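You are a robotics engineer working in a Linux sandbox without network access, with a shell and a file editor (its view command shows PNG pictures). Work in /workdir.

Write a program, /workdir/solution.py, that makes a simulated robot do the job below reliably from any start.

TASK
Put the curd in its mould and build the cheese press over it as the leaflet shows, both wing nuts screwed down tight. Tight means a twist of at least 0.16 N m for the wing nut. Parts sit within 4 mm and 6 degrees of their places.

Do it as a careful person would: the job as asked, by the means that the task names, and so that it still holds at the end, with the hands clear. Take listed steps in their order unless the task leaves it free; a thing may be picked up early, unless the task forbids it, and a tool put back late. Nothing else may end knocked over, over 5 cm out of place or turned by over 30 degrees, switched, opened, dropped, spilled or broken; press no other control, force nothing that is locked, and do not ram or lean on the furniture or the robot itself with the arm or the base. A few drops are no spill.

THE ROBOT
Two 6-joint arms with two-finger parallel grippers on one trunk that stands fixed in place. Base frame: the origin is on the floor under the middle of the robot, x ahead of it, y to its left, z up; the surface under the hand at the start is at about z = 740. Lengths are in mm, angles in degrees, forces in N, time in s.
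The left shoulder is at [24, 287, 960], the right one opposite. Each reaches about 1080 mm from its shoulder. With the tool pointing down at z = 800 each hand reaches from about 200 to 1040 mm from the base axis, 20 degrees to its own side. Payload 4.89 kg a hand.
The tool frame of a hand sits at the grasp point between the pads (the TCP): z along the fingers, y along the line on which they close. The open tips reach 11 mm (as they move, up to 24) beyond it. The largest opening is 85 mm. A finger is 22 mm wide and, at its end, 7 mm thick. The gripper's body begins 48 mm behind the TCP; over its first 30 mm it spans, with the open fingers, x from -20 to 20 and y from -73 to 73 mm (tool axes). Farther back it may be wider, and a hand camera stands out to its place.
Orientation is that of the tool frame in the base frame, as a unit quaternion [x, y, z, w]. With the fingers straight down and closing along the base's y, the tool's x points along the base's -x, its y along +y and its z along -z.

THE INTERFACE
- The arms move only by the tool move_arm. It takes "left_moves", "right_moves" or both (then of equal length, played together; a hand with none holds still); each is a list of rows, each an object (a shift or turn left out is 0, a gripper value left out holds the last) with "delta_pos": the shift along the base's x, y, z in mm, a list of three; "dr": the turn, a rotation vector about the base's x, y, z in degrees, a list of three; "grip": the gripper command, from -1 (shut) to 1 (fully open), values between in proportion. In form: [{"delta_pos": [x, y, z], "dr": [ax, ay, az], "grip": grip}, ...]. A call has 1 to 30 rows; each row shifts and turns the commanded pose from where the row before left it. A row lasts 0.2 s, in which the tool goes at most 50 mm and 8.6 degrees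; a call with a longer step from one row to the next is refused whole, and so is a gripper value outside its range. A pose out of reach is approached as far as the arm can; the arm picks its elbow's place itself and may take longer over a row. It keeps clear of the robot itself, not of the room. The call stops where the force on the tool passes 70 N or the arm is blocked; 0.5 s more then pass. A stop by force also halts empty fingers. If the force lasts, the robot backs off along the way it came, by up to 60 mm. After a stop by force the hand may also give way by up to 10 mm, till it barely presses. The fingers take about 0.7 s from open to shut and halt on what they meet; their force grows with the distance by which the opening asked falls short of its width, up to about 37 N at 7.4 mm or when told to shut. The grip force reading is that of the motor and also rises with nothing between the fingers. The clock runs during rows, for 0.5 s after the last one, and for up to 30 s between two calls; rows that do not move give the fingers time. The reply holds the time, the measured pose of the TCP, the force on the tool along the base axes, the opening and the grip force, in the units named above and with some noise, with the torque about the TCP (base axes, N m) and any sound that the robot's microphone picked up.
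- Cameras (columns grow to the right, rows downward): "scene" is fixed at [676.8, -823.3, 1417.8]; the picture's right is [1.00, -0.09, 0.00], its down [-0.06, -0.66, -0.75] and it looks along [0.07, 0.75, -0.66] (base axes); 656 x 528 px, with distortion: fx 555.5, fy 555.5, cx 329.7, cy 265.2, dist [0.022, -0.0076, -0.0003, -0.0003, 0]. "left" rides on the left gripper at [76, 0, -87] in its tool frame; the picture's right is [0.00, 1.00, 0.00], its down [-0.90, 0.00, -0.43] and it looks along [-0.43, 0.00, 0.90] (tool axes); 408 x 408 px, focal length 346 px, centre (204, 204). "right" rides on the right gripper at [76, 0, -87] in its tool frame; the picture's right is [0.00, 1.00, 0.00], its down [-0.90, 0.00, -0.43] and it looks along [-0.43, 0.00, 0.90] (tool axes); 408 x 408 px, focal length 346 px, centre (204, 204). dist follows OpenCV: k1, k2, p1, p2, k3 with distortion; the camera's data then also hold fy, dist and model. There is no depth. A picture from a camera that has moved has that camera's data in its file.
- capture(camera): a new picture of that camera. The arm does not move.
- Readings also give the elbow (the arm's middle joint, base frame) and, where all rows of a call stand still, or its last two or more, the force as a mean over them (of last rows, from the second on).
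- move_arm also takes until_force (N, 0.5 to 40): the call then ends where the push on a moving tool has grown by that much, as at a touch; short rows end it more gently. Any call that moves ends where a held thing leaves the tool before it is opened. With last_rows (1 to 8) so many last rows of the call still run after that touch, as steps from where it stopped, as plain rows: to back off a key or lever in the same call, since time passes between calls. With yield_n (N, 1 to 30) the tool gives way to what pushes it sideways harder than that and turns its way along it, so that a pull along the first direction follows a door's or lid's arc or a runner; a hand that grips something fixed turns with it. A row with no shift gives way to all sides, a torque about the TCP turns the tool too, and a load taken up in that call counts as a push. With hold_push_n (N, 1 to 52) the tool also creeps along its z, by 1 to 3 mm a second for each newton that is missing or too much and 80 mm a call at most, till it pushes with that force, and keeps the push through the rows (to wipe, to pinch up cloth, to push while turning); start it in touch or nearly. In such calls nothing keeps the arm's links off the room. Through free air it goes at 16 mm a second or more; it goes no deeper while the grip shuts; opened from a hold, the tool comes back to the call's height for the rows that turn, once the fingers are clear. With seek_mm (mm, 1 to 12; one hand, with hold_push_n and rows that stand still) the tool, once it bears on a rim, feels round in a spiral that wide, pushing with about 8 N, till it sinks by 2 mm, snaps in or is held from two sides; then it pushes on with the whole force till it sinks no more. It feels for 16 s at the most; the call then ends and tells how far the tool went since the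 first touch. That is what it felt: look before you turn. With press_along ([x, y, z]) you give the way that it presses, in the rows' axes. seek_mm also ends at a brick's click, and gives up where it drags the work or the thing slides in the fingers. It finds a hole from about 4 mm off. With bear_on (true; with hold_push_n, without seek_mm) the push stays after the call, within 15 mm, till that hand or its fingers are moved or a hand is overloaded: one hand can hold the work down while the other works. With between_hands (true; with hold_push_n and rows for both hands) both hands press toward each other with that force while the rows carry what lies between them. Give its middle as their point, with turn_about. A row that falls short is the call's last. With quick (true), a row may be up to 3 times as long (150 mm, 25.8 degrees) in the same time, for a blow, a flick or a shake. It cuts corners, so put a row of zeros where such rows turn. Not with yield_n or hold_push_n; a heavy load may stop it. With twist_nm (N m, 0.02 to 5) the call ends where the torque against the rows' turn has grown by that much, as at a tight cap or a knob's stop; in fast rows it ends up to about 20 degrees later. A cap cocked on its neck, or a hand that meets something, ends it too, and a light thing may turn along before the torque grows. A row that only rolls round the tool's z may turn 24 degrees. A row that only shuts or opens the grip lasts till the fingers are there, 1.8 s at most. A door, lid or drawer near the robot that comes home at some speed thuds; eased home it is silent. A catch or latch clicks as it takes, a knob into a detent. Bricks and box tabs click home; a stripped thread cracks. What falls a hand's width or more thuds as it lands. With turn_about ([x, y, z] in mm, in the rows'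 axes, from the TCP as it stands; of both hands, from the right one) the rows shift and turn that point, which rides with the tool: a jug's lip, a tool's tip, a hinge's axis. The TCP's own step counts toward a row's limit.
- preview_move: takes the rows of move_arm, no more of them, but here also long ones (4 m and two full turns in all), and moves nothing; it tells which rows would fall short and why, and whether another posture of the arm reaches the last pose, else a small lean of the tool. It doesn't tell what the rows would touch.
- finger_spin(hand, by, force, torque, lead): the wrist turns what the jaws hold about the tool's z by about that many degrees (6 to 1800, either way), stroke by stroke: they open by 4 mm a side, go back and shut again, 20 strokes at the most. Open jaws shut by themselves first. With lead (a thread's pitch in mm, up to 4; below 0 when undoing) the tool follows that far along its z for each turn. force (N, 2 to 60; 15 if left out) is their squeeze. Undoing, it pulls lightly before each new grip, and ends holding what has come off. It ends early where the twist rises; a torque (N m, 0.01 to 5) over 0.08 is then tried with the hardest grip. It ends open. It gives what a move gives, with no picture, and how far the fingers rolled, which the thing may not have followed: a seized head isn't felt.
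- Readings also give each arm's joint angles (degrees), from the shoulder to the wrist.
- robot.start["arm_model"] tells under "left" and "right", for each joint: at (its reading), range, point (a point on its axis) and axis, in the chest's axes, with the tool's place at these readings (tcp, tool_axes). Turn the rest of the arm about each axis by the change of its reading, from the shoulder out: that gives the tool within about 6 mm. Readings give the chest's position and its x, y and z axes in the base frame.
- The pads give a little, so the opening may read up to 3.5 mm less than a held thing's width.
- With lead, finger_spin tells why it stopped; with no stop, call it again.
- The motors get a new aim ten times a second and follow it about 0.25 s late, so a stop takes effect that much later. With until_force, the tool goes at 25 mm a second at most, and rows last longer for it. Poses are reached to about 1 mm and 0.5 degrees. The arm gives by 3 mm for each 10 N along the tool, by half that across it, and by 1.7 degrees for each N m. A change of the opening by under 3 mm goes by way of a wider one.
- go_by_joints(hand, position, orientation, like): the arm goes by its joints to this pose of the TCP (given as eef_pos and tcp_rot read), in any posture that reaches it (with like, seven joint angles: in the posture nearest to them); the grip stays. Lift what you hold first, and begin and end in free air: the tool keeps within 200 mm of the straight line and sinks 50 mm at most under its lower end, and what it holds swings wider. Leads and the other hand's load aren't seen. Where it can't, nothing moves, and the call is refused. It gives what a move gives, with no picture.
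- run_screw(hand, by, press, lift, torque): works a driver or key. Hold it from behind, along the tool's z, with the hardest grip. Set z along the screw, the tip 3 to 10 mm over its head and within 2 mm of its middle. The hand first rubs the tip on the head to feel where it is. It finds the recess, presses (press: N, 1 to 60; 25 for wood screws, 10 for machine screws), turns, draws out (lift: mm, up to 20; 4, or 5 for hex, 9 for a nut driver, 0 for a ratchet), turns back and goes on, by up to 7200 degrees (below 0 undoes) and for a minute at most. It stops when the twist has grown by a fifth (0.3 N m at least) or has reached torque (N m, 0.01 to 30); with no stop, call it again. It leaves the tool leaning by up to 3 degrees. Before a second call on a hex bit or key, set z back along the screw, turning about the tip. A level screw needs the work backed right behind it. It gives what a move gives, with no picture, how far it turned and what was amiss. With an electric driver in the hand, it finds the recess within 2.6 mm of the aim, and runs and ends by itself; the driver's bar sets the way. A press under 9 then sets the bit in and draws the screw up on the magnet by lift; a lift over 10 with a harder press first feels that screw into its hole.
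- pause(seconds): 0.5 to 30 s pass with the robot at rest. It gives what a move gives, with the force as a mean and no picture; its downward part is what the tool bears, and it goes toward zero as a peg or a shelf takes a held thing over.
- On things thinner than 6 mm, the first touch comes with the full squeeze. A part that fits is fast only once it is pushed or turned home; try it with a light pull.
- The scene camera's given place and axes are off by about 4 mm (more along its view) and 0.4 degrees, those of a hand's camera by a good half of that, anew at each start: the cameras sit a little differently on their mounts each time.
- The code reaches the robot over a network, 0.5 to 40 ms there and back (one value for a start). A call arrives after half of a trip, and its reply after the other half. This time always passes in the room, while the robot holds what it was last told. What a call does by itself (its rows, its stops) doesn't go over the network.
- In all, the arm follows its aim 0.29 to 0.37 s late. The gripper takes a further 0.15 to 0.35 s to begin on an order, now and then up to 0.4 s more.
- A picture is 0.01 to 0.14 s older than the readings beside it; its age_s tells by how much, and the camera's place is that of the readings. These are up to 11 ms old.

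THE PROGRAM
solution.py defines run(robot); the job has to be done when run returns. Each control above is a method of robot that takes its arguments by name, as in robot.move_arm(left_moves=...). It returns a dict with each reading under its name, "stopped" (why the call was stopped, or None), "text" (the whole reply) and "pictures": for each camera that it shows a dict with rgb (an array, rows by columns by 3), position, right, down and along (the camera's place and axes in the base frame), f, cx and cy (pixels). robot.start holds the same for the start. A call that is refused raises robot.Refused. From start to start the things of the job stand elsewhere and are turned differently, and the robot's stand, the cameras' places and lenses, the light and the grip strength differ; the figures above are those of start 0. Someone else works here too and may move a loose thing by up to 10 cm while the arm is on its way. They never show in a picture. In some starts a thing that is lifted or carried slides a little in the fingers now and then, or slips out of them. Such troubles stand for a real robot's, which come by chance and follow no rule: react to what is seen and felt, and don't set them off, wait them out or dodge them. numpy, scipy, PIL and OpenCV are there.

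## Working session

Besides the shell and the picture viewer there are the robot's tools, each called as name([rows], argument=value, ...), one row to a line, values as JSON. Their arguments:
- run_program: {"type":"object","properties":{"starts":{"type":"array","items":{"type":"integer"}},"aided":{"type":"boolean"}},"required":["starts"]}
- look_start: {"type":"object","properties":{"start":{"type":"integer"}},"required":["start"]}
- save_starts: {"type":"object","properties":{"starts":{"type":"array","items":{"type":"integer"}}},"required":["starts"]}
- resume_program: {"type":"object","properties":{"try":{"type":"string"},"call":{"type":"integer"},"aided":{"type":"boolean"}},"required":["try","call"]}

Start 0 reads:
clock: 0.0
left_eef_pos: [593.0, 139.0, 1030.6]
left_tcp_rot: [0.0, 1.0, 0.0, 0.0]
left_wrist_force: [0.1, -0.8, 0.9]
left_moment: [-0.05, 0.03, 0.04]
left_opening: 85.0
left_grasp_force: 0.1
left_joint angles: [14.9, 14.7, 0.0, 89.8, 104.5, 90.0, 14.9]
left_elbow: [162.1, 384.0, 1370.8]
right_eef_pos: [611.4, -456.4, 1091.1]
right_tcp_rot: [0.001, 1.0, 0.0, 0.0]
right_wrist_force: [0.3, -2.0, 0.3]
right_moment: [0.04, -0.01, 0.02]
right_opening: 85.1
right_grasp_force: 0.1
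right_joint angles: [-17.8, 6.4, 0.0, 90.9, 97.3, 90.0, -17.7]
right_elbow: [106.4, -429.1, 1379.8]
chest position: [0.1, -0.3, 960.0]
chest axes: [[1.0, -0.0002, 0.0], [0.0002, 1.0, 0.0], [0.0, 0.0, 1.0]]
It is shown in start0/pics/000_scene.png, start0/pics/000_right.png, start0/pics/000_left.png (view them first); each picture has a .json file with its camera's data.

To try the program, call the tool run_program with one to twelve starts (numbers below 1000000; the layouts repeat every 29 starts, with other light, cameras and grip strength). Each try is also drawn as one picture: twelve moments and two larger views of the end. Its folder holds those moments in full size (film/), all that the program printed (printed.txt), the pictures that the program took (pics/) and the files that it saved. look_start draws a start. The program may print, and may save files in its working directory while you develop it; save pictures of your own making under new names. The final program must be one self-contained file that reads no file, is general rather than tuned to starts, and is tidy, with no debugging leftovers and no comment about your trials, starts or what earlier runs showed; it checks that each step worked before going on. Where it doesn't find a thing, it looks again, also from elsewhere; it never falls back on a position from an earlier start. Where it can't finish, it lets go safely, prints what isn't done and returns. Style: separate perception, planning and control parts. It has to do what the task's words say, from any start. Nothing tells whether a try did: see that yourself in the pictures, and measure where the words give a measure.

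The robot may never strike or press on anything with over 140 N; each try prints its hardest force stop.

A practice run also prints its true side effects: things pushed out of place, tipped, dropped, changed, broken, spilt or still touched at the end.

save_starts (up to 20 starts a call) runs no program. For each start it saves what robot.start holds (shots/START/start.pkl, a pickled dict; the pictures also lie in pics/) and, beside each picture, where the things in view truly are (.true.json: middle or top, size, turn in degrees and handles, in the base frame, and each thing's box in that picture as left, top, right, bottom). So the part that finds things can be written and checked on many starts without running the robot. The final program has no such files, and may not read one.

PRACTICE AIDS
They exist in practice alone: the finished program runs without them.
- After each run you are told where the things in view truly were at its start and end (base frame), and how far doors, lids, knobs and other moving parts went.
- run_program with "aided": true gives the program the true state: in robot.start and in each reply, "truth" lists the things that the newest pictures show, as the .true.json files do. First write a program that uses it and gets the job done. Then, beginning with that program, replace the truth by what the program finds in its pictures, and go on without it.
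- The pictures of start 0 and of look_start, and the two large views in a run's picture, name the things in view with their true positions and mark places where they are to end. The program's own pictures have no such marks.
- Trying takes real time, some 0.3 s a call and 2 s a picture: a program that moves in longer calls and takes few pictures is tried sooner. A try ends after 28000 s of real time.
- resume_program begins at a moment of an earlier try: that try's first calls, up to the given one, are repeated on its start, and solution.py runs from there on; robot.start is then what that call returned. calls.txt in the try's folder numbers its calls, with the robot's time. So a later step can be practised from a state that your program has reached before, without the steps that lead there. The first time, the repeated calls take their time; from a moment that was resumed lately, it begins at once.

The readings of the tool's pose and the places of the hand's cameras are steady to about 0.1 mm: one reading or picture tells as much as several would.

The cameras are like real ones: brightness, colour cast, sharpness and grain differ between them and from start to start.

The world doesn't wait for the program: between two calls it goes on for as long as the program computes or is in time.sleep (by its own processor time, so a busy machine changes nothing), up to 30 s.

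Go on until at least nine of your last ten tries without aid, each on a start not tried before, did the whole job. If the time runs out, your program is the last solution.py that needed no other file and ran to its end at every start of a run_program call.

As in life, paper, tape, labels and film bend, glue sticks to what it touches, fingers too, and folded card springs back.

```bash
cd /workdir; ls -laR . | head -50; cat start0/pics/*.json; nproc; free -g
```

```text
.:
total 16
drwxr-xr-x  4 agent agent 4096 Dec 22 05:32 .
drwxr-xr-x 22 root  root  4096 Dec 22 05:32 ..
drwxr-xr-x  2 agent agent 4096 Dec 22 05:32 pics
drwxr-xr-x  3 agent agent 4096 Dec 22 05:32 start0

./pics:
total 8
drwxr-xr-x 2 agent agent 4096 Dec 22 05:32 .
drwxr-xr-x 4 agent agent 4096 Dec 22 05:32 ..

./start0:
total 12
drwxr-xr-x 3 agent agent 4096 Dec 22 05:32 .
drwxr-xr-x 4 agent agent 4096 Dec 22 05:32 ..
drwxr-xr-x 2 agent agent 4096 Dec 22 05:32 pics

./start0/pics:
total 892
drwxr-xr-x 2 agent agent   4096 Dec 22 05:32 .
drwxr-xr-x 3 agent agent   4096 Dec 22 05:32 ..
-rw-r--r-- 1 agent agent    191 Jan  1  1970 000_left.json
-rw-r--r-- 1 agent agent 206169 Jan  1  1970 000_left.png
-rw-r--r-- 1 agent agent    193 Jan  1  1970 000_right.json
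-rw-r--r-- 1 agent agent 204745 Jan  1  1970 000_right.png
-rw-r--r-- 1 agent agent    276 Jan  1  1970 000_scene.json
-rw-r--r-- 1 agent agent 477219 Jan  1  1970 000_scene.png
{"position": [519.3, 139.1, 1117.3], "right": [0.0008, 1.0, 0.0004], "down": [0.9031, -0.0009, 0.4295], "along": [0.4295, -0.0, -0.9031], "f": 345.9, "cx": 204.0, "cy": 204.0, "age_s": 0.036}{"position": [536.2, -456.1, 1177.8], "right": [0.0017, 1.0, 0.0011], "down": [0.9027, -0.002, 0.4302], "along": [0.4302, 0.0003, -0.9027], "f": 345.9, "cx": 204.0, "cy": 204.0, "age_s": 0.016}{"position": [676.8, -823.3, 1417.8], "right": [0.9958, -0.0913, 0.0], "down": [-0.0605, -0.6603, -0.7486], "along": [0.0684, 0.7454, -0.6631], "f": 555.5, "cx": 329.7, "cy": 265.2, "fy": 555.5, "dist": [0.022, -0.0076, -0.0003, -0.0003, 0], "model": "radial", "age_s": 0.055}2
               total        used        free      shared  buff/cache   available
Mem:               3           0           3           0           0           3
Swap:              0           0           0
```

View /workdir/start0/pics/000_scene.png

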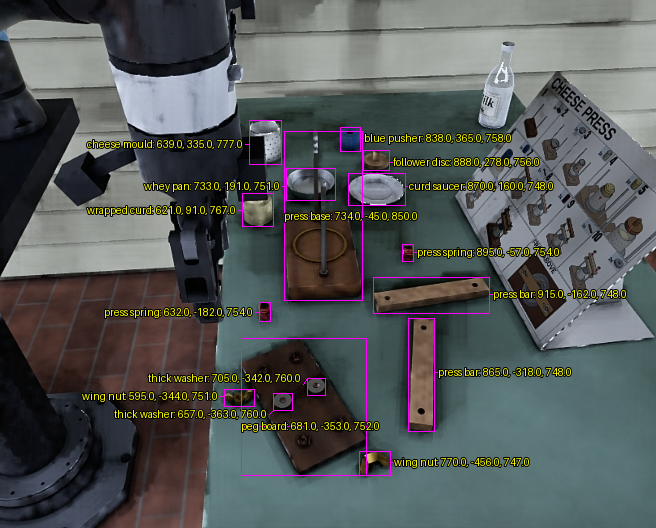

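View /workdir/start0/pics/000_right.png

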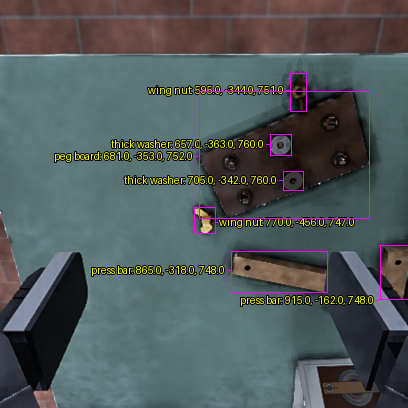

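View /workdir/start0/pics/000_left.png

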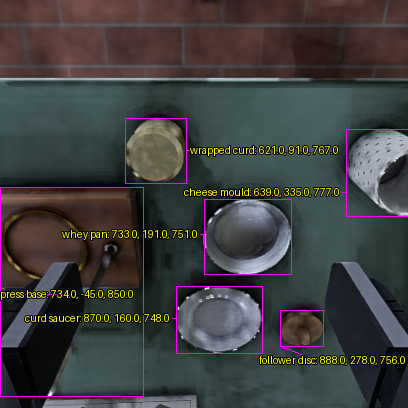

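save_starts(starts=[0,1,2,3,4,5,6,7,8,9,10,11,12,13,14,15,16,17,18,19])

```text
shots/0: start.pkl, pics/000_scene.true.json, pics/000_right.true.json, pics/000_left.true.json
shots/1: start.pkl, pics/000_scene.true.json, pics/000_right.true.json, pics/000_left.true.json
shots/2: start.pkl, pics/000_scene.true.json, pics/000_right.true.json, pics/000_left.true.json
shots/3: start.pkl, pics/000_scene.true.json, pics/000_right.true.json, pics/000_left.true.json
shots/4: start.pkl, pics/000_scene.true.json, pics/000_right.true.json, pics/000_left.true.json
shots/5: start.pkl, pics/000_scene.true.json, pics/000_right.true.json, pics/000_left.true.json
shots/6: start.pkl, pics/000_scene.true.json, pics/000_right.true.json, pics/000_left.true.json
shots/7: start.pkl, pics/000_scene.true.json, pics/000_right.true.json, pics/000_left.true.json
shots/8: start.pkl, pics/000_scene.true.json, pics/000_right.true.json, pics/000_left.true.json
shots/9: start.pkl, pics/000_scene.true.json, pics/000_right.true.json, pics/000_left.true.json
shots/10: start.pkl, pics/000_scene.true.json, pics/000_right.true.json, pics/000_left.true.json
shots/11: start.pkl, pics/000_scene.true.json, pics/000_right.true.json, pics/000_left.true.json
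shots/12: start.pkl, pics/000_scene.true.json, pics/000_right.true.json, pics/000_left.true.json
shots/13: start.pkl, pics/000_scene.true.json, pics/000_right.true.json, pics/000_left.true.json
shots/14: start.pkl, pics/000_scene.true.json, pics/000_right.true.json, pics/000_left.true.json
shots/15: start.pkl, pics/000_scene.true.json, pics/000_right.true.json, pics/000_left.true.json
shots/16: start.pkl, pics/000_scene.true.json, pics/000_right.true.json, pics/000_left.true.json
shots/17: start.pkl, pics/000_scene.true.json, pics/000_right.true.json, pics/000_left.true.json
shots/18: start.pkl, pics/000_scene.true.json, pics/000_right.true.json, pics/000_left.true.json
shots/19: start.pkl, pics/000_scene.true.json, pics/000_right.true.json, pics/000_left.true.json
```

look_start(start=1)

```text
clock: 0.0
left_eef_pos: [520.4, 208.0, 1092.3]
left_tcp_rot: [0.0, 1.0, 0.0, 0.0]
left_wrist_force: [0.7, -0.3, 0.5]
left_moment: [0.01, -0.01, -0.02]
left_opening: 85.2
left_grasp_force: 0.0
left_joint angles: [9.4, 0.0, 0.0, 97.4, 97.4, 90.0, 9.4]
left_elbow: [60.7, 411.5, 1383.6]
right_eef_pos: [523.8, -198.8, 1060.7]
right_tcp_rot: [0.0, 1.0, 0.0, 0.0]
right_wrist_force: [0.4, 0.4, -0.5]
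right_moment: [0.0, -0.01, 0.0]
right_opening: 85.3
right_grasp_force: 0.1
right_joint angles: [10.3, 1.7, 0.0, 100.3, 102.0, 90.0, 10.3]
right_elbow: [70.5, -410.6, 1382.1]
chest position: [0.1, 0.1, 959.9]
chest axes: [[1.0, 0.0, 0.0], [0.0, 1.0, 0.0], [0.0, 0.0, 1.0]]
pictures: runs/002_start1/pics/000_scene.png, runs/002_start1/pics/000_right.png, runs/002_start1/pics/000_left.png
```

```bash
cd /workdir; cat shots/0/pics/000_scene.true.json; echo; ls shots/0/pics; python3 -c "
import pickle
d=pickle.load(open('shots/0/start.pkl','rb'))
for k,v in d.items():
    if k=='pictures':
        for c,p in v.items(): print(c,{a:(b if a!='rgb' else b.shape) for a,b in p.items()})
    else: print(k,':',v)
"; python3 -c "import cv2,scipy,numpy,sys;print(cv2.__version__,scipy.__version__,numpy.__version__,sys.version)"; pip list 2>/dev/null
```

```text
{"time_s": 0.0, "things": [{"name": "press base", "centre": [734.0, -45.0, 850.0], "size": [210.0, 124.0, 219.0], "yaw": -90.0, "tilt": 0, "foot_top_z": [740.0, 959.0], "box": [284, 131, 362, 300]}, {"name": "whey pan", "centre": [733.0, 191.0, 751.0], "size": [104.0, 104.0, 21.0], "yaw": -78.0, "tilt": 0, "foot_top_z": [740.0, 761.0], "box": [286, 168, 335, 200]}, {"name": "cheese mould", "centre": [639.0, 335.0, 777.0], "size": [69.0, 69.0, 74.0], "yaw": 143.0, "tilt": 0, "foot_top_z": [740.0, 814.0], "box": [249, 120, 281, 164]}, {"name": "wrapped curd", "centre": [621.0, 91.0, 767.0], "size": [57.0, 57.0, 54.0], "yaw": 179.0, "tilt": 0, "foot_top_z": [740.0, 794.0], "box": [242, 193, 273, 226]}, {"name": "follower disc", "centre": [888.0, 278.0, 756.0], "size": [59.0, 59.0, 33.0], "yaw": 134.0, "tilt": 0, "foot_top_z": [740.0, 773.0], "box": [363, 150, 389, 170]}, {"name": "blue pusher", "centre": [838.0, 365.0, 758.0], "size":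 [46.0, 46.0, 36.0], "yaw": -139.0, "tilt": 0, "foot_top_z": [740.0, 776.0], "box": [340, 127, 360, 151]}, {"name": "press bar", "centre": [865.0, -318.0, 748.0], "size": [196.0, 32.0, 16.0], "yaw": -104.0, "tilt": 0, "foot_top_z": [740.0, 756.0], "box": [408, 318, 434, 431]}, {"name": "press spring", "centre": [895.0, -57.0, 754.0], "size": [18.0, 18.0, 28.0], "yaw": -61.0, "tilt": 0, "foot_top_z": [740.0, 768.0], "box": [402, 244, 413, 261]}, {"name": "thick washer", "centre": [657.0, -363.0, 760.0], "size": [25.0, 25.0, 5.0], "yaw": -67.0, "tilt": 0, "foot_top_z": [758.0, 763.0], "box": [273, 393, 292, 410]}, {"name": "press bar", "centre": [915.0, -162.0, 748.0], "size": [196.0, 32.0, 16.0], "yaw": -174.0, "tilt": 0, "foot_top_z": [740.0, 756.0], "box": [373, 277, 489, 313]}, {"name": "press spring", "centre": [632.0, -182.0, 754.0], "size": [18.0, 18.0, 28.0], "yaw": 28.0, "tilt": 0, "foot_top_z": [740.0, 768.0], "box": [259, 302, 270, 321]}, {"name": "thick washer", "centre": [705.0, -342.0, 760.0], "size": [25.0, 25.0, 5.0], "yaw": -67.0, "tilt": 0, "foot_top_z": [758.0, 763.0], "box": [307, 378, 325, 395]}, {"name": "wing nut", "centre": [595.0, -344.0, 751.0], "size": [42.0, 16.0, 22.0], "yaw": 7.0, "tilt": 0, "foot_top_z": [740.0, 762.0], "box": [224, 389, 254, 406]}, {"name": "wing nut", "centre": [770.0, -456.0, 747.0], "size": [42.0, 16.0, 22.0], "yaw": 16.0, "tilt": 119, "foot_top_z": [735.0, 759.0], "box": [359, 451, 390, 475]}, {"name": "peg board", "centre": [681.0, -353.0, 752.0], "size": [200.0, 100.0, 24.0], "yaw": -67.0, "tilt": 0, "foot_top_z": [740.0, 764.0], "box": [241, 338, 366, 475]}, {"name": "curd saucer", "centre": [870.0, 160.0, 748.0], "size": [120.0, 120.0, 16.0], "yaw": -90.0, "tilt": 0, "foot_top_z": [740.0, 756.0], "box": [348, 173, 405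, 205]}]}
000_left.json
000_left.png
000_left.true.json
000_right.json
000_right.png
000_right.true.json
000_scene.json
000_scene.png
000_scene.true.json
stopped : None
text : clock: 0.0
left_eef_pos: [593.0, 139.0, 1030.6]
left_tcp_rot: [0.0, 1.0, 0.0, 0.0]
left_wrist_force: [0.1, -0.8, 0.9]
left_moment: [-0.05, 0.03, 0.04]
left_opening: 85.0
left_grasp_force: 0.1
left_joint angles: [14.9, 14.7, 0.0, 89.8, 104.5, 90.0, 14.9]
left_elbow: [162.1, 384.0, 1370.8]
right_eef_pos: [611.4, -456.4, 1091.1]
right_tcp_rot: [0.001, 1.0, 0.0, 0.0]
right_wrist_force: [0.3, -2.0, 0.3]
right_moment: [0.04, -0.01, 0.02]
right_opening: 85.1
right_grasp_force: 0.1
right_joint angles: [-17.8, 6.4, 0.0, 90.9, 97.3, 90.0, -17.7]
right_elbow: [106.4, -429.1, 1379.8]
chest position: [0.1, -0.3, 960.0]
chest axes: [[1.0, -0.0002, 0.0], [0.0002, 1.0, 0.0], [0.0, 0.0, 1.0]]
clock : 0.0
left_eef_pos : [593.0, 139.0, 1030.6]
left_tcp_rot : [0.0, 1.0, 0.0, 0.0]
left_wrist_force : [0.1, -0.8, 0.9]
left_moment : [-0.05, 0.03, 0.04]
left_opening : 85.0
left_grasp_force : 0.1
left_joint angles : [14.9, 14.7, 0.0, 89.8, 104.5, 90.0, 14.9]
left_elbow : [162.1, 384.0, 1370.8]
right_eef_pos : [611.4, -456.4, 1091.1]
right_tcp_rot : [0.001, 1.0, 0.0, 0.0]
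right_wrist_force : [0.3, -2.0, 0.3]
right_moment : [0.04, -0.01, 0.02]
right_opening : 85.1
right_grasp_force : 0.1
right_joint angles : [-17.8, 6.4, 0.0, 90.9, 97.3, 90.0, -17.7]
right_elbow : [106.4, -429.1, 1379.8]
chest position : [0.1, -0.3, 960.0]
chest axes : [[1.0, -0.0002, 0.0], [0.0002, 1.0, 0.0], [0.0, 0.0, 1.0]]
scene {'position': array([ 676.8, -823.3, 1417.8]), 'right': array([ 0.9958, -0.0913,  0.    ]), 'down': array([-0.0605, -0.6603, -0.7486]), 'along': array([ 0.0684,  0.7454, -0.6631]), 'f': 555.5, 'cx': 329.7, 'cy': 265.2, 'fy': 555.5, 'dist': array([ 0.022 , -0.0076, -0.0003, -0.0003,  0.    ]), 'model': 'radial', 'age_s': 0.055, 'rgb': (528, 656, 3)}
right {'position': array([ 536.2, -456.1, 1177.8]), 'right': array([0.0017, 1.    , 0.0011]), 'down': array([ 0.9027, -0.002 ,  0.4302]), 'along': array([ 4.302e-01,  3.000e-04, -9.027e-01]), 'f': 345.9, 'cx': 204.0, 'cy': 204.0, 'age_s': 0.016, 'rgb': (408, 408, 3)}
left {'position': array([ 519.3,  139.1, 1117.3]), 'right': array([8.e-04, 1.e+00, 4.e-04]), 'down': array([ 9.031e-01, -9.000e-04,  4.295e-01]), 'along': array([ 0.4295, -0.    , -0.9031]), 'f': 345.9, 'cx': 204.0, 'cy': 204.0, 'age_s': 0.036, 'rgb': (408, 408, 3)}
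arm_model : {'left': {'at': [14.93, 14.73, 0.0, 89.8, 104.52, 89.98, 14.92], 'range': [[-170.0, 170.0], [-95.0, 112.0], [0.0, 0.0], [2.0, 164.0], [-66.0, 273.0], [-170.0, 170.0], [-175.0, 175.0]], 'point': [[60.0, 420.0, 0.0], [24.5, 286.7, 0.0], [24.5, 286.7, 0.0], [162.6, 385.4, 411.0], [529.3, 287.7, 312.7], [496.5, 164.9, 312.7], [593.2, 139.1, 212.7]], 'axis': [[0.0, 0.0, -1.0], [0.2576, 0.9663, 0.0], [0.0, 0.0, 0.0], [0.2576, 0.9663, 0.0], [-0.2576, -0.9663, 0.0], [0.9663, -0.2576, -0.0001], [0.0002, 0.0003, 1.0]], 'slides': [False, False, False, False, False, False, False], 'tcp': [593.1, 139.1, 70.6], 'tool_axes': [[-1.0, 0.0002, 0.0002], [0.0002, 1.0, -0.0003], [-0.0002, -0.0003, -1.0]]}, 'right': {'at': [-17.82, 6.36, 0.0, 90.86, 97.25, 89.96, -17.75], 'range': [[-170.0, 170.0], [-95.0, 112.0], [0.0, 0.0], [2.0, 164.0], [-66.0, 273.0], [-170.0, 170.0], [-175.0, 175.0]], 'point': [[60.0, -420.0, 0.0], [102.2, -288.6, 0.0], [102.2, -288.6, 0.0], [107.0, -427.8, 422.4], [477.2, -546.8, 373.1], [516.1, -425.8, 373.1], [611.4, -456.4, 273.1]], 'axis': [[0.0, 0.0, 1.0], [0.306, 0.952, 0.0], [0.0, 0.0, 0.0], [0.306, 0.952, 0.0], [-0.306, -0.952, 0.0], [-0.952, 0.306, -0.0005], [0.0006, 0.0004, -1.0]], 'slides': [False, False, False, False, False, False, False], 'tcp': [611.4, -456.3, 131.1], 'tool_axes': [[-1.0, 0.0012, -0.0006], [0.0012, 1.0, 0.0004], [0.0006, 0.0004, -1.0]]}}
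4.12.0 1.16.1 2.3.5 3.13.15 (main, Aug  5 2026, 12:25:43) [GCC 15.3.0]
```

View /workdir/runs/002_start1/pics/000_scene.png

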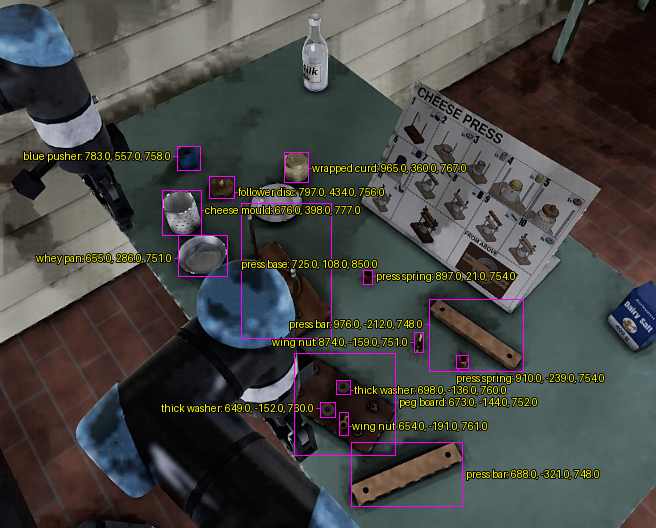

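save_starts(starts=[20,21,22,23,24,25,26,27,28,29,30,31,32,33,34,35,36,37,38,39])

```text
shots/20: start.pkl, pics/000_scene.true.json, pics/000_right.true.json, pics/000_left.true.json
shots/21: start.pkl, pics/000_scene.true.json, pics/000_right.true.json, pics/000_left.true.json
shots/22: start.pkl, pics/000_scene.true.json, pics/000_right.true.json, pics/000_left.true.json
shots/23: start.pkl, pics/000_scene.true.json, pics/000_right.true.json, pics/000_left.true.json
shots/24: start.pkl, pics/000_scene.true.json, pics/000_right.true.json, pics/000_left.true.json
shots/25: start.pkl, pics/000_scene.true.json, pics/000_right.true.json, pics/000_left.true.json
shots/26: start.pkl, pics/000_scene.true.json, pics/000_right.true.json, pics/000_left.true.json
shots/27: start.pkl, pics/000_scene.true.json, pics/000_right.true.json, pics/000_left.true.json
shots/28: start.pkl, pics/000_scene.true.json, pics/000_right.true.json, pics/000_left.true.json
shots/29: start.pkl, pics/000_scene.true.json, pics/000_right.true.json, pics/000_left.true.json
shots/30: start.pkl, pics/000_scene.true.json, pics/000_right.true.json, pics/000_left.true.json
shots/31: start.pkl, pics/000_scene.true.json, pics/000_right.true.json, pics/000_left.true.json
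shots/32: start.pkl, pics/000_scene.true.json, pics/000_right.true.json, pics/000_left.true.json
shots/33: start.pkl, pics/000_scene.true.json, pics/000_right.true.json, pics/000_left.true.json
shots/34: start.pkl, pics/000_scene.true.json, pics/000_right.true.json, pics/000_left.true.json
shots/35: start.pkl, pics/000_scene.true.json, pics/000_right.true.json, pics/000_left.true.json
shots/36: start.pkl, pics/000_scene.true.json, pics/000_right.true.json, pics/000_left.true.json
shots/37: start.pkl, pics/000_scene.true.json, pics/000_right.true.json, pics/000_left.true.json
shots/38: start.pkl, pics/000_scene.true.json, pics/000_right.true.json, pics/000_left.true.json
shots/39: start.pkl, pics/000_scene.true.json, pics/000_right.true.json, pics/000_left.true.json
```

```bash
cd /workdir; mkdir -p tmp; cat > mont.py <<'E'
import cv2,numpy as np,sys
def mont(ims,cols,scale=1.0):
    ims=[cv2.resize(i,None,fx=scale,fy=scale,interpolation=cv2.INTER_AREA if scale<1 else cv2.INTER_CUBIC) for i in ims]
    h=max(i.shape[0] for i in ims);w=max(i.shape[1] for i in ims)
    rows=(len(ims)+cols-1)//cols
    o=np.zeros((rows*h,cols*w,3),np.uint8)
    for k,i in enumerate(ims):
        o[k//cols*h:k//cols*h+i.shape[0],k%cols*w:k%cols*w+i.shape[1]]=i
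    return o
if __name__=='__main__':
    out,cols,sc=sys.argv[1],int(sys.argv[2]),float(sys.argv[3])
    ims=[]
    for f in sys.argv[4:]:
        i=cv2.imread(f); cv2.putText(i,'/'.join(f.split('/')[-3:])[-32:],(3,14),0,0.45,(0,255,255),1); ims.append(i)
    cv2.imwrite(out,mont(ims,cols,sc))
E
python3 mont.py tmp/m1.png 3 1 $(for i in 2 3 4 5 6 7; do echo shots/$i/pics/000_scene.png; done)
python3 - <<'E'
import json,pickle,numpy as np
for s in range(40):
    t={}
    for c in ['scene','left','right']:
        for th in json.load(open(f'shots/{s}/pics/000_{c}.true.json'))['things']:
            t[(th['name'],tuple(th['centre']))]=th
    d=pickle.load(open(f'shots/{s}/start.pkl','rb'))
    if s<8 or s==29:
        print('---',s,d['left_eef_pos'],d['right_eef_pos'],d['pictures']['scene']['position'],d['pictures']['scene']['f'],d['pictures']['left']['f'],d['chest position'])
        for k in sorted(t): 
            th=t[k];print('   ',th['name'],th['centre'],th['size'],th['yaw'],th['tilt'],th['foot_top_z'])
E
```

```text
--- 0 [593.0, 139.0, 1030.6] [611.4, -456.4, 1091.1] [ 676.8 -823.3 1417.8] 555.5 345.9 [0.1, -0.3, 960.0]
    blue pusher [838.0, 365.0, 758.0] [46.0, 46.0, 36.0] -139.0 0 [740.0, 776.0]
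    cheese mould [639.0, 335.0, 777.0] [69.0, 69.0, 74.0] 143.0 0 [740.0, 814.0]
    curd saucer [870.0, 160.0, 748.0] [120.0, 120.0, 16.0] -90.0 0 [740.0, 756.0]
    follower disc [888.0, 278.0, 756.0] [59.0, 59.0, 33.0] 134.0 0 [740.0, 773.0]
    peg board [681.0, -353.0, 752.0] [200.0, 100.0, 24.0] -67.0 0 [740.0, 764.0]
    press bar [865.0, -318.0, 748.0] [196.0, 32.0, 16.0] -104.0 0 [740.0, 756.0]
    press bar [915.0, -162.0, 748.0] [196.0, 32.0, 16.0] -174.0 0 [740.0, 756.0]
    press base [734.0, -45.0, 850.0] [210.0, 124.0, 219.0] -90.0 0 [740.0, 959.0]
    press spring [632.0, -182.0, 754.0] [18.0, 18.0, 28.0] 28.0 0 [740.0, 768.0]
    press spring [895.0, -57.0, 754.0] [18.0, 18.0, 28.0] -61.0 0 [740.0, 768.0]
    thick washer [657.0, -363.0, 760.0] [25.0, 25.0, 5.0] -67.0 0 [758.0, 763.0]
    thick washer [705.0, -342.0, 760.0] [25.0, 25.0, 5.0] -67.0 0 [758.0, 763.0]
    whey pan [733.0, 191.0, 751.0] [104.0, 104.0, 21.0] -78.0 0 [740.0, 761.0]
    wing nut [595.0, -344.0, 751.0] [42.0, 16.0, 22.0] 7.0 0 [740.0, 762.0]
    wing nut [770.0, -456.0, 747.0] [42.0, 16.0, 22.0] 16.0 119 [735.0, 759.0]
    wrapped curd [621.0, 91.0, 767.0] [57.0, 57.0, 54.0] 179.0 0 [740.0, 794.0]
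--- 1 [520.4, 208.0, 1092.3] [523.8, -198.8, 1060.7] [ 434.2 -416.  1727. ] 548.3 345.9 [0.1, 0.1, 959.9]
    blue pusher [783.0, 557.0, 758.0] [46.0, 46.0, 36.0] 42.0 0 [740.0, 776.0]
    cheese mould [676.0, 398.0, 777.0] [69.0, 69.0, 74.0] -73.0 0 [740.0, 814.0]
    follower disc [797.0, 434.0, 756.0] [59.0, 59.0, 33.0] -152.0 0 [740.0, 773.0]
    peg board [673.0, -144.0, 752.0] [200.0, 100.0, 24.0] -73.0 0 [740.0, 764.0]
    press bar [688.0, -321.0, 748.0] [196.0, 32.0, 16.0] -17.0 0 [740.0, 756.0]
    press bar [976.0, -212.0, 748.0] [196.0, 32.0, 16.0] 100.0 0 [740.0, 756.0]
    press base [725.0, 108.0, 850.0] [210.0, 124.0, 219.0] 85.0 0 [740.0, 959.0]
    press spring [897.0, 21.0, 754.0] [18.0, 18.0, 28.0] -137.0 0 [740.0, 768.0]
    press spring [910.0, -239.0, 754.0] [18.0, 18.0, 28.0] 174.0 0 [740.0, 768.0]
    thick washer [649.0, -152.0, 760.0] [25.0, 25.0, 5.0] -73.0 0 [758.0, 763.0]
    thick washer [698.0, -136.0, 760.0] [25.0, 25.0, 5.0] -73.0 0 [758.0, 763.0]
    whey pan [655.0, 286.0, 751.0] [104.0, 104.0, 21.0] -89.0 0 [740.0, 761.0]
    wing nut [654.0, -191.0, 761.0] [42.0, 16.0, 22.0] -150.0 0 [750.0, 772.0]
    wing nut [874.0, -159.0, 751.0] [42.0, 16.0, 22.0] -147.0 0 [740.0, 762.0]
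    wrapped curd [965.0, 360.0, 767.0] [57.0, 57.0, 54.0] 46.0 0 [740.0, 794.0]
--- 2 [692.1, 339.1, 1041.8] [626.0, -190.3, 997.2] [ 423.9  241.  1864.5] 689.2 345.9 [-0.0, 0.1, 959.9]
    blue pusher [885.0, 548.0, 758.0] [46.0, 46.0, 36.0] -156.0 0 [740.0, 776.0]
    cheese mould [936.0, 181.0, 777.0] [69.0, 69.0, 74.0] -88.0 0 [740.0, 814.0]
    curd saucer [870.0, 310.0, 748.0] [120.0, 120.0, 16.0] -90.0 0 [740.0, 756.0]
    follower disc [857.0, 445.0, 756.0] [59.0, 59.0, 33.0] -121.0 0 [740.0, 773.0]
    peg board [681.0, -169.0, 752.0] [200.0, 100.0, 24.0] -108.0 0 [740.0, 764.0]
    press bar [794.0, -176.0, 748.0] [196.0, 32.0, 16.0] -91.0 0 [740.0, 756.0]
    press bar [905.0, -46.0, 748.0] [196.0, 32.0, 16.0] 81.0 0 [740.0, 756.0]
    press base [706.0, 71.0, 850.0] [210.0, 124.0, 219.0] 142.0 0 [740.0, 959.0]
    press spring [872.0, -220.0, 754.0] [18.0, 18.0, 28.0] 135.0 0 [740.0, 768.0]
    press spring [919.0, -141.0, 754.0] [18.0, 18.0, 28.0] 0.0 0 [740.0, 768.0]
    thick washer [657.0, -161.0, 760.0] [25.0, 25.0, 5.0] -108.0 0 [758.0, 763.0]
    thick washer [706.0, -177.0, 760.0] [25.0, 25.0, 5.0] -108.0 0 [758.0, 763.0]
    whey pan [708.0, 294.0, 751.0] [104.0, 104.0, 21.0] 74.0 0 [740.0, 761.0]
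    wing nut [819.0, -273.0, 751.0] [42.0, 16.0, 22.0] -73.0 0 [740.0, 762.0]
    wing nut [954.0, -101.0, 751.0] [42.0, 16.0, 22.0] -167.0 0 [740.0, 762.0]
    wrapped curd [623.0, 487.0, 767.0] [57.0, 57.0, 54.0] -31.0 0 [740.0, 794.0]
--- 3 [531.7, 177.3, 1101.2] [638.3, -482.4, 1057.1] [ 260.7  750.9 1465. ] 605.0 345.9 [0.1, -0.0, 960.1]
    blue pusher [887.0, 541.0, 758.0] [46.0, 46.0, 36.0] -31.0 0 [740.0, 776.0]
    cheese mould [744.0, 386.0, 777.0] [69.0, 69.0, 74.0] -180.0 0 [740.0, 814.0]
    follower disc [894.0, 377.0, 756.0] [59.0, 59.0, 33.0] -8.0 0 [740.0, 773.0]
    peg board [676.0, -254.0, 752.0] [200.0, 100.0, 24.0] -61.0 0 [740.0, 764.0]
    press bar [819.0, -337.0, 748.0] [196.0, 32.0, 16.0] 101.0 0 [740.0, 756.0]
    press bar [919.0, -294.0, 748.0] [196.0, 32.0, 16.0] -81.0 0 [740.0, 756.0]
    press base [725.0, 48.0, 850.0] [210.0, 124.0, 219.0] 0.0 0 [740.0, 959.0]
    press spring [624.0, -55.0, 754.0] [18.0, 18.0, 28.0] 124.0 0 [740.0, 768.0]
    press spring [927.0, -296.0, 770.0] [18.0, 18.0, 28.0] 52.0 0 [756.0, 784.0]
    thick washer [653.0, -267.0, 760.0] [25.0, 25.0, 5.0] -61.0 0 [758.0, 763.0]
    thick washer [699.0, -241.0, 760.0] [25.0, 25.0, 5.0] -61.0 0 [758.0, 763.0]
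    whey pan [672.0, 268.0, 751.0] [104.0, 104.0, 21.0] -107.0 0 [740.0, 761.0]
    wing nut [839.0, -264.0, 753.0] [42.0, 16.0, 22.0] -175.0 15 [736.0, 769.0]
    wing nut [999.0, -177.0, 751.0] [42.0, 16.0, 22.0] 113.0 0 [740.0, 762.0]
    wrapped curd [871.0, -72.0, 767.0] [57.0, 57.0, 54.0] -155.0 0 [740.0, 794.0]
--- 4 [623.8, 121.7, 1005.5] [505.2, -368.3, 991.8] [   -3.  -1127.4  1983.8] 697.7 345.9 [-0.1, -0.0, 960.0]
    blue pusher [691.0, 384.0, 758.0] [46.0, 46.0, 36.0] -95.0 0 [740.0, 776.0]
    cheese mould [632.0, 232.0, 777.0] [69.0, 69.0, 74.0] -126.0 0 [740.0, 814.0]
    curd saucer [820.0, 260.0, 748.0] [120.0, 120.0, 16.0] -90.0 0 [740.0, 756.0]
    follower disc [604.0, 508.0, 756.0] [59.0, 59.0, 33.0] 142.0 0 [740.0, 773.0]
    peg board [594.0, -204.0, 752.0] [200.0, 100.0, 24.0] -101.0 0 [740.0, 764.0]
    press bar [775.0, -212.0, 748.0] [196.0, 32.0, 16.0] -115.0 0 [740.0, 756.0]
    press bar [804.0, -387.0, 748.0] [196.0, 32.0, 16.0] 161.0 0 [740.0, 756.0]
    press base [728.0, 45.0, 850.0] [210.0, 124.0, 219.0] -86.0 0 [740.0, 959.0]
    press spring [617.0, 122.0, 754.0] [18.0, 18.0, 28.0] 145.0 0 [740.0, 768.0]
    press spring [842.0, -29.0, 754.0] [18.0, 18.0, 28.0] 107.0 0 [740.0, 768.0]
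    thick washer [569.0, -199.0, 760.0] [25.0, 25.0, 5.0] -101.0 0 [758.0, 763.0]
    thick washer [620.0, -209.0, 760.0] [25.0, 25.0, 5.0] -101.0 0 [758.0, 763.0]
    whey pan [796.0, 425.0, 751.0] [104.0, 104.0, 21.0] -164.0 0 [740.0, 761.0]
    wing nut [744.0, -265.0, 767.0] [42.0, 16.0, 22.0] -47.0 0 [756.0, 778.0]
    wing nut [900.0, -304.0, 751.0] [42.0, 16.0, 22.0] -154.0 0 [740.0, 762.0]
    wrapped curd [889.0, 81.0, 767.0] [57.0, 57.0, 54.0] 53.0 0 [740.0, 794.0]
--- 5 [552.3, 94.8, 1079.0] [640.8, -404.7, 1077.0] [ 572.9 -839.9 1418.7] 652.9 345.9 [-0.0, 0.1, 960.1]
    blue pusher [898.0, 452.0, 758.0] [46.0, 46.0, 36.0] -39.0 0 [740.0, 776.0]
    cheese mould [752.0, 400.0, 777.0] [69.0, 69.0, 74.0] -90.0 0 [740.0, 814.0]
    curd saucer [794.0, 209.0, 748.0] [120.0, 120.0, 16.0] -116.0 0 [740.0, 756.0]
    follower disc [613.0, 132.0, 756.0] [59.0, 59.0, 33.0] -10.0 0 [740.0, 773.0]
    peg board [675.0, -270.0, 752.0] [200.0, 100.0, 24.0] -90.0 0 [740.0, 764.0]
    press bar [770.0, -275.0, 748.0] [196.0, 32.0, 16.0] -84.0 0 [740.0, 756.0]
    press bar [858.0, -384.0, 748.0] [196.0, 32.0, 16.0] -84.0 0 [740.0, 756.0]
    press base [691.0, -71.0, 850.0] [210.0, 124.0, 219.0] -12.0 0 [740.0, 959.0]
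    press spring [758.0, -402.0, 754.0] [18.0, 18.0, 28.0] -151.0 0 [740.0, 768.0]
    press spring [840.0, 37.0, 754.0] [18.0, 18.0, 28.0] 77.0 0 [740.0, 768.0]
    thick washer [649.0, -270.0, 760.0] [25.0, 25.0, 5.0] -90.0 0 [758.0, 763.0]
    thick washer [701.0, -270.0, 760.0] [25.0, 25.0, 5.0] -90.0 0 [758.0, 763.0]
    whey pan [571.0, 279.0, 751.0] [104.0, 104.0, 21.0] 55.0 0 [740.0, 761.0]
    wing nut [603.0, -235.0, 751.0] [42.0, 16.0, 22.0] -101.0 0 [740.0, 762.0]
    wing nut [939.0, -109.0, 751.0] [42.0, 16.0, 22.0] -135.0 0 [740.0, 762.0]
    wrapped curd [797.0, 120.0, 767.0] [57.0, 57.0, 54.0] -30.0 0 [740.0, 794.0]
--- 6 [473.6, 21.9, 1102.0] [599.4, -494.9, 1099.7] [ 443.8 -229.9 1906.6] 550.4 345.9 [0.0, -0.1, 959.9]
    blue pusher [857.0, 388.0, 758.0] [46.0, 46.0, 36.0] 158.0 0 [740.0, 776.0]
    cheese mould [631.0, 119.0, 777.0] [69.0, 69.0, 74.0] 129.0 0 [740.0, 814.0]
    follower disc [734.0, 199.0, 756.0] [59.0, 59.0, 33.0] 162.0 0 [740.0, 773.0]
    peg board [727.0, -306.0, 752.0] [200.0, 100.0, 24.0] -88.0 0 [740.0, 764.0]
    press bar [763.0, -507.0, 748.0] [196.0, 32.0, 16.0] 32.0 0 [740.0, 756.0]
    press bar [880.0, -323.0, 748.0] [196.0, 32.0, 16.0] 124.0 0 [740.0, 756.0]
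    press base [811.0, -53.0, 850.0] [210.0, 124.0, 219.0] -119.0 0 [740.0, 959.0]
    press spring [646.0, -242.0, 754.0] [18.0, 18.0, 28.0] -14.0 0 [740.0, 768.0]
    press spring [676.0, 32.0, 754.0] [18.0, 18.0, 28.0] 85.0 0 [740.0, 768.0]
    thick washer [701.0, -307.0, 760.0] [25.0, 25.0, 5.0] -88.0 0 [758.0, 763.0]
    thick washer [753.0, -305.0, 760.0] [25.0, 25.0, 5.0] -88.0 0 [758.0, 763.0]
    whey pan [733.0, 431.0, 751.0] [104.0, 104.0, 21.0] -30.0 0 [740.0, 761.0]
    wing nut [880.0, -342.0, 767.0] [42.0, 16.0, 22.0] 83.0 0 [756.0, 778.0]
    wing nut [945.0, -365.0, 751.0] [42.0, 16.0, 22.0] 144.0 0 [740.0, 762.0]
    wrapped curd [637.0, -148.0, 767.0] [57.0, 57.0, 54.0] -85.0 0 [740.0, 794.0]
--- 7 [651.2, 197.6, 1031.0] [676.6, -398.8, 1074.2] [ 462.7 -255.6 1796.7] 596.1 345.9 [0.1, 0.2, 960.0]
    blue pusher [883.0, 320.0, 758.0] [46.0, 46.0, 36.0] 35.0 0 [740.0, 776.0]
    cheese mould [654.0, 286.0, 777.0] [69.0, 69.0, 74.0] 74.0 0 [740.0, 814.0]
    curd saucer [820.0, 210.0, 748.0] [120.0, 120.0, 16.0] -90.0 0 [740.0, 756.0]
    follower disc [598.0, 422.0, 756.0] [59.0, 59.0, 33.0] 6.0 0 [740.0, 773.0]
    peg board [685.0, -311.0, 752.0] [200.0, 100.0, 24.0] -98.0 0 [740.0, 764.0]
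    press bar [785.0, -270.0, 748.0] [196.0, 32.0, 16.0] -90.0 0 [740.0, 756.0]
    press bar [903.0, -289.0, 748.0] [196.0, 32.0, 16.0] -133.0 0 [740.0, 756.0]
    press base [813.0, -10.0, 850.0] [210.0, 124.0, 219.0] 15.0 0 [740.0, 959.0]
    press spring [584.0, -147.0, 754.0] [18.0, 18.0, 28.0] -170.0 0 [740.0, 768.0]
    press spring [629.0, 38.0, 754.0] [18.0, 18.0, 28.0] -52.0 0 [740.0, 768.0]
    thick washer [660.0, -307.0, 760.0] [25.0, 25.0, 5.0] -98.0 0 [758.0, 763.0]
    thick washer [711.0, -315.0, 760.0] [25.0, 25.0, 5.0] -98.0 0 [758.0, 763.0]
    whey pan [561.0, 151.0, 751.0] [104.0, 104.0, 21.0] -45.0 0 [740.0, 761.0]
    wing nut [710.0, -407.0, 761.0] [42.0, 16.0, 22.0] 63.0 0 [750.0, 772.0]
    wing nut [965.0, -189.0, 751.0] [42.0, 16.0, 22.0] -153.0 0 [740.0, 762.0]
    wrapped curd [774.0, 327.0, 767.0] [57.0, 57.0, 54.0] -75.0 0 [740.0, 794.0]
--- 29 [585.2, 99.7, 1014.9] [530.4, -406.8, 1000.1] [ 638.  -705.2 1566.4] 564.5 345.9 [-0.2, 0.1, 959.9]
    blue pusher [838.0, 365.0, 758.0] [46.0, 46.0, 36.0] -139.0 0 [740.0, 776.0]
    cheese mould [639.0, 335.0, 777.0] [69.0, 69.0, 74.0] 143.0 0 [740.0, 814.0]
    curd saucer [870.0, 160.0, 748.0] [120.0, 120.0, 16.0] -90.0 0 [740.0, 756.0]
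    follower disc [888.0, 278.0, 756.0] [59.0, 59.0, 33.0] 134.0 0 [740.0, 773.0]
    peg board [681.0, -353.0, 752.0] [200.0, 100.0, 24.0] -67.0 0 [740.0, 764.0]
    press bar [865.0, -317.0, 748.0] [196.0, 32.0, 16.0] -104.0 0 [740.0, 756.0]
    press bar [915.0, -162.0, 748.0] [196.0, 32.0, 16.0] -174.0 0 [740.0, 756.0]
    press base [734.0, -45.0, 850.0] [210.0, 124.0, 219.0] -90.0 0 [740.0, 959.0]
    press spring [632.0, -182.0, 754.0] [18.0, 18.0, 28.0] 28.0 0 [740.0, 768.0]
    press spring [895.0, -57.0, 754.0] [18.0, 18.0, 28.0] -61.0 0 [740.0, 768.0]
    thick washer [657.0, -363.0, 760.0] [25.0, 25.0, 5.0] -67.0 0 [758.0, 763.0]
    thick washer [705.0, -342.0, 760.0] [25.0, 25.0, 5.0] -67.0 0 [758.0, 763.0]
    whey pan [733.0, 191.0, 751.0] [104.0, 104.0, 21.0] -78.0 0 [740.0, 761.0]
    wing nut [595.0, -344.0, 751.0] [42.0, 16.0, 22.0] 7.0 0 [740.0, 762.0]
    wing nut [770.0, -456.0, 747.0] [42.0, 16.0, 22.0] 16.0 119 [735.0, 759.0]
    wrapped curd [621.0, 91.0, 767.0] [57.0, 57.0, 54.0] 179.0 0 [740.0, 794.0]
```

View /workdir/tmp/m1.png

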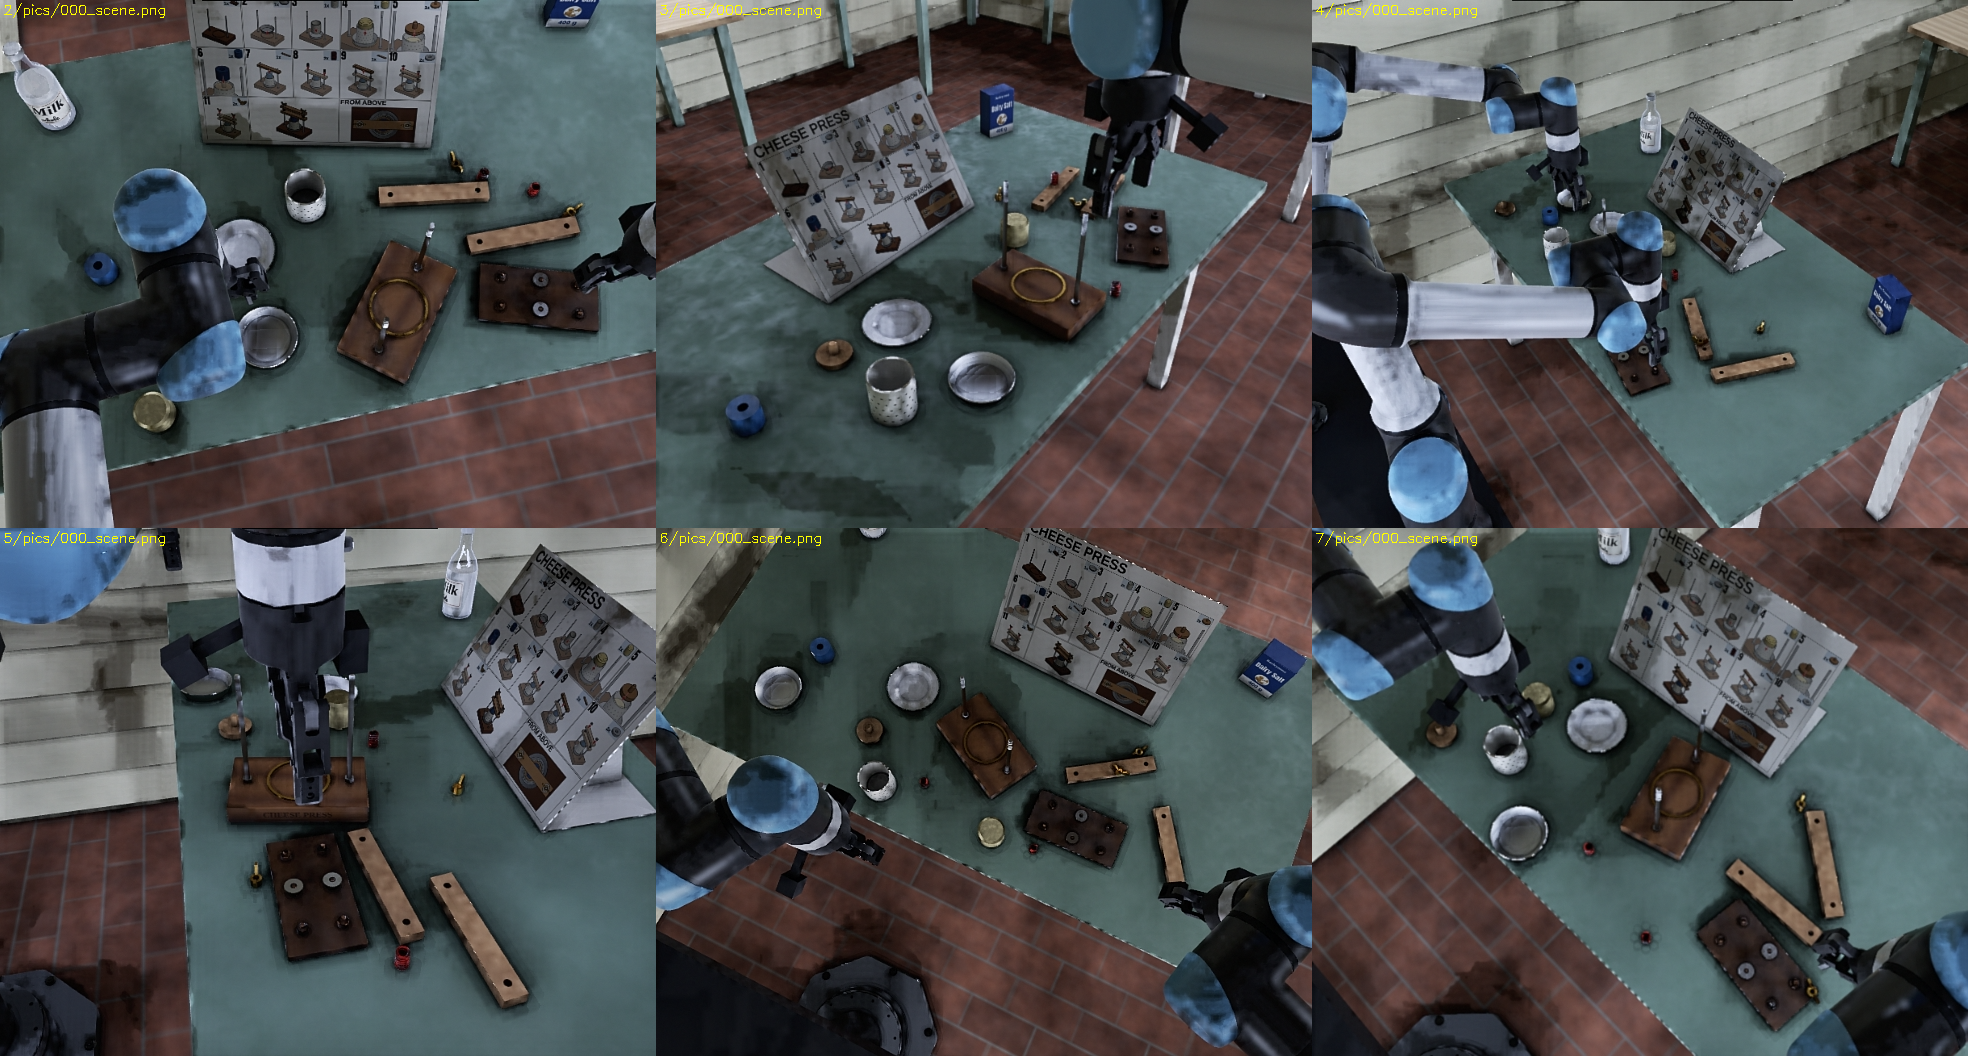

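```bash
cd /workdir; cat > truth.py <<'E'
import json
def truth(s):
    t={}
    for c in ['scene','left','right']:
        for th in json.load(open(f'shots/{s}/pics/000_{c}.true.json'))['things']:
            t[(th['name'],tuple(th['centre']))]=th
    return [t[k] for k in sorted(t)]
E
python3 - <<'E'
from truth import truth
import numpy as np,collections
R=collections.defaultdict(list)
for s in range(29):
    T=truth(s); o=f'{s:2d} n={len(T)} '
    for th in T:
        R[th['name']].append(th['centre'][:2]); R[th['name']+'_size'].append(th['size'])
        if th['name']=='press base': o+=f"base {th['centre'][:2]} {th['yaw']} | "
    for th in T:
        if th['tilt'] or (th['foot_top_z'][0]>741 and th['name']!='thick washer') or (th['name']=='thick washer' and th['foot_top_z'][0]!=758): o+=f"{th['name']} z{th['foot_top_z']} t{th['tilt']}; "
    print(o)
for k,v in R.items():
    v=np.array(v);print(k,v.min(0),v.max(0), (np.hypot(*v.T).max() if v.shape[1]==2 else ''))
E
```

```text
 0 n=16 base [734.0, -45.0] -90.0 | wing nut z[735.0, 759.0] t119; 
 1 n=15 base [725.0, 108.0] 85.0 | wing nut z[750.0, 772.0] t0; 
 2 n=16 base [706.0, 71.0] 142.0 | 
 3 n=15 base [725.0, 48.0] 0.0 | press spring z[756.0, 784.0] t0; wing nut z[736.0, 769.0] t15; 
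 4 n=16 base [728.0, 45.0] -86.0 | wing nut z[756.0, 778.0] t0; 
 5 n=16 base [691.0, -71.0] -12.0 | 
 6 n=15 base [811.0, -53.0] -119.0 | wing nut z[756.0, 778.0] t0; 
 7 n=16 base [813.0, -10.0] 15.0 | wing nut z[750.0, 772.0] t0; 
 8 n=16 base [681.0, 72.0] -178.0 | press spring z[756.0, 784.0] t0; wing nut z[738.0, 765.0] t6; 
 9 n=15 base [689.0, 85.0] -7.0 | press spring z[737.0, 760.0] t90; 
10 n=16 base [789.0, 51.0] -89.0 | 
11 n=16 base [728.0, -65.0] -52.0 | wing nut z[732.0, 776.0] t43; 
12 n=15 base [656.0, 43.0] -131.0 | 
13 n=15 base [814.0, 90.0] 97.0 | press spring z[756.0, 784.0] t0; 
14 n=15 base [852.0, 127.0] -167.0 | 
15 n=16 base [750.0, -77.0] -110.0 | wing nut z[756.0, 778.0] t0; 
16 n=16 base [861.0, 46.0] 170.0 | wing nut z[734.0, 761.0] t90; 
17 n=16 base [833.0, 129.0] -118.0 | wing nut z[738.0, 766.0] t7; wing nut z[737.0, 767.0] t12; 
18 n=16 base [810.0, 14.0] -99.0 | wing nut z[735.0, 759.0] t119; 
19 n=16 base [647.0, 31.0] 13.0 | press spring z[737.0, 760.0] t90; wing nut z[735.0, 759.0] t119; wing nut z[734.0, 761.0] t90; 
20 n=16 base [635.0, -76.0] -2.0 | press spring z[737.0, 760.0] t90; 
21 n=16 base [660.0, 137.0] -20.0 | press spring z[750.0, 778.0] t0; wing nut z[731.0, 778.0] t50; 
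22 n=16 base [723.0, -17.0] -2.0 | wing nut z[734.0, 761.0] t90; 
23 n=16 base [747.0, 25.0] -17.0 | 
24 n=16 base [736.0, -60.0] 39.0 | 
25 n=16 base [777.0, 60.0] 114.0 | 
26 n=16 base [690.0, 88.0] 8.0 | press spring z[737.0, 760.0] t90; 
27 n=16 base [782.0, -126.0] -1.0 | 
28 n=16 base [805.0, 62.0] -90.0 | 
blue pusher [512. 118.] [1028.  594.] 1059.6381457837388
blue pusher_size [46. 46. 36.] [46. 46. 36.] 
cheese mould [509.  69.] [936. 568.] 973.6493208542796
cheese mould_size [69. 69. 74.] [69. 69. 74.] 
curd saucer [770. 160.] [920. 360.] 941.541289588513
curd saucer_size [120. 120.  16.] [120. 120.  16.] 
follower disc [598.  12.] [1020.  608.] 1099.3179703798169
follower disc_size [59. 59. 33.] [59. 59. 33.] 
peg board [ 594. -371.] [773. -94.] 824.1219569942303
peg board_size [200. 100.  24.] [200. 100.  24.] 
press bar [ 518. -516.] [1030.   46.] 1063.2948791374856
press bar_size [196.  32.  16.] [196.  32.  16.] 
press base [ 635. -126.] [861. 137.] 862.2279281025407
press base_size [210. 124. 219.] [210. 124. 219.] 
press spring [ 518. -467.] [1015.  122.] 1019.6244406643066
press spring_size [18. 18. 28.] [18. 18. 28.] 
thick washer [ 569. -373.] [799. -93.] 848.645980371085
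thick washer_size [25. 25.  5.] [25. 25.  5.] 
whey pan [525. -50.] [974. 472.] 975.2825231695685
whey pan_size [104. 104.  21.] [104. 104.  21.] 
wing nut [ 489. -461.] [1012.  -36.] 1032.3565275620626
wing nut_size [42. 16. 22.] [42. 16. 22.] 
wrapped curd [ 511. -148.] [965. 487.] 1029.963591589528
wrapped curd_size [57. 57. 54.] [57. 57. 54.] 
```

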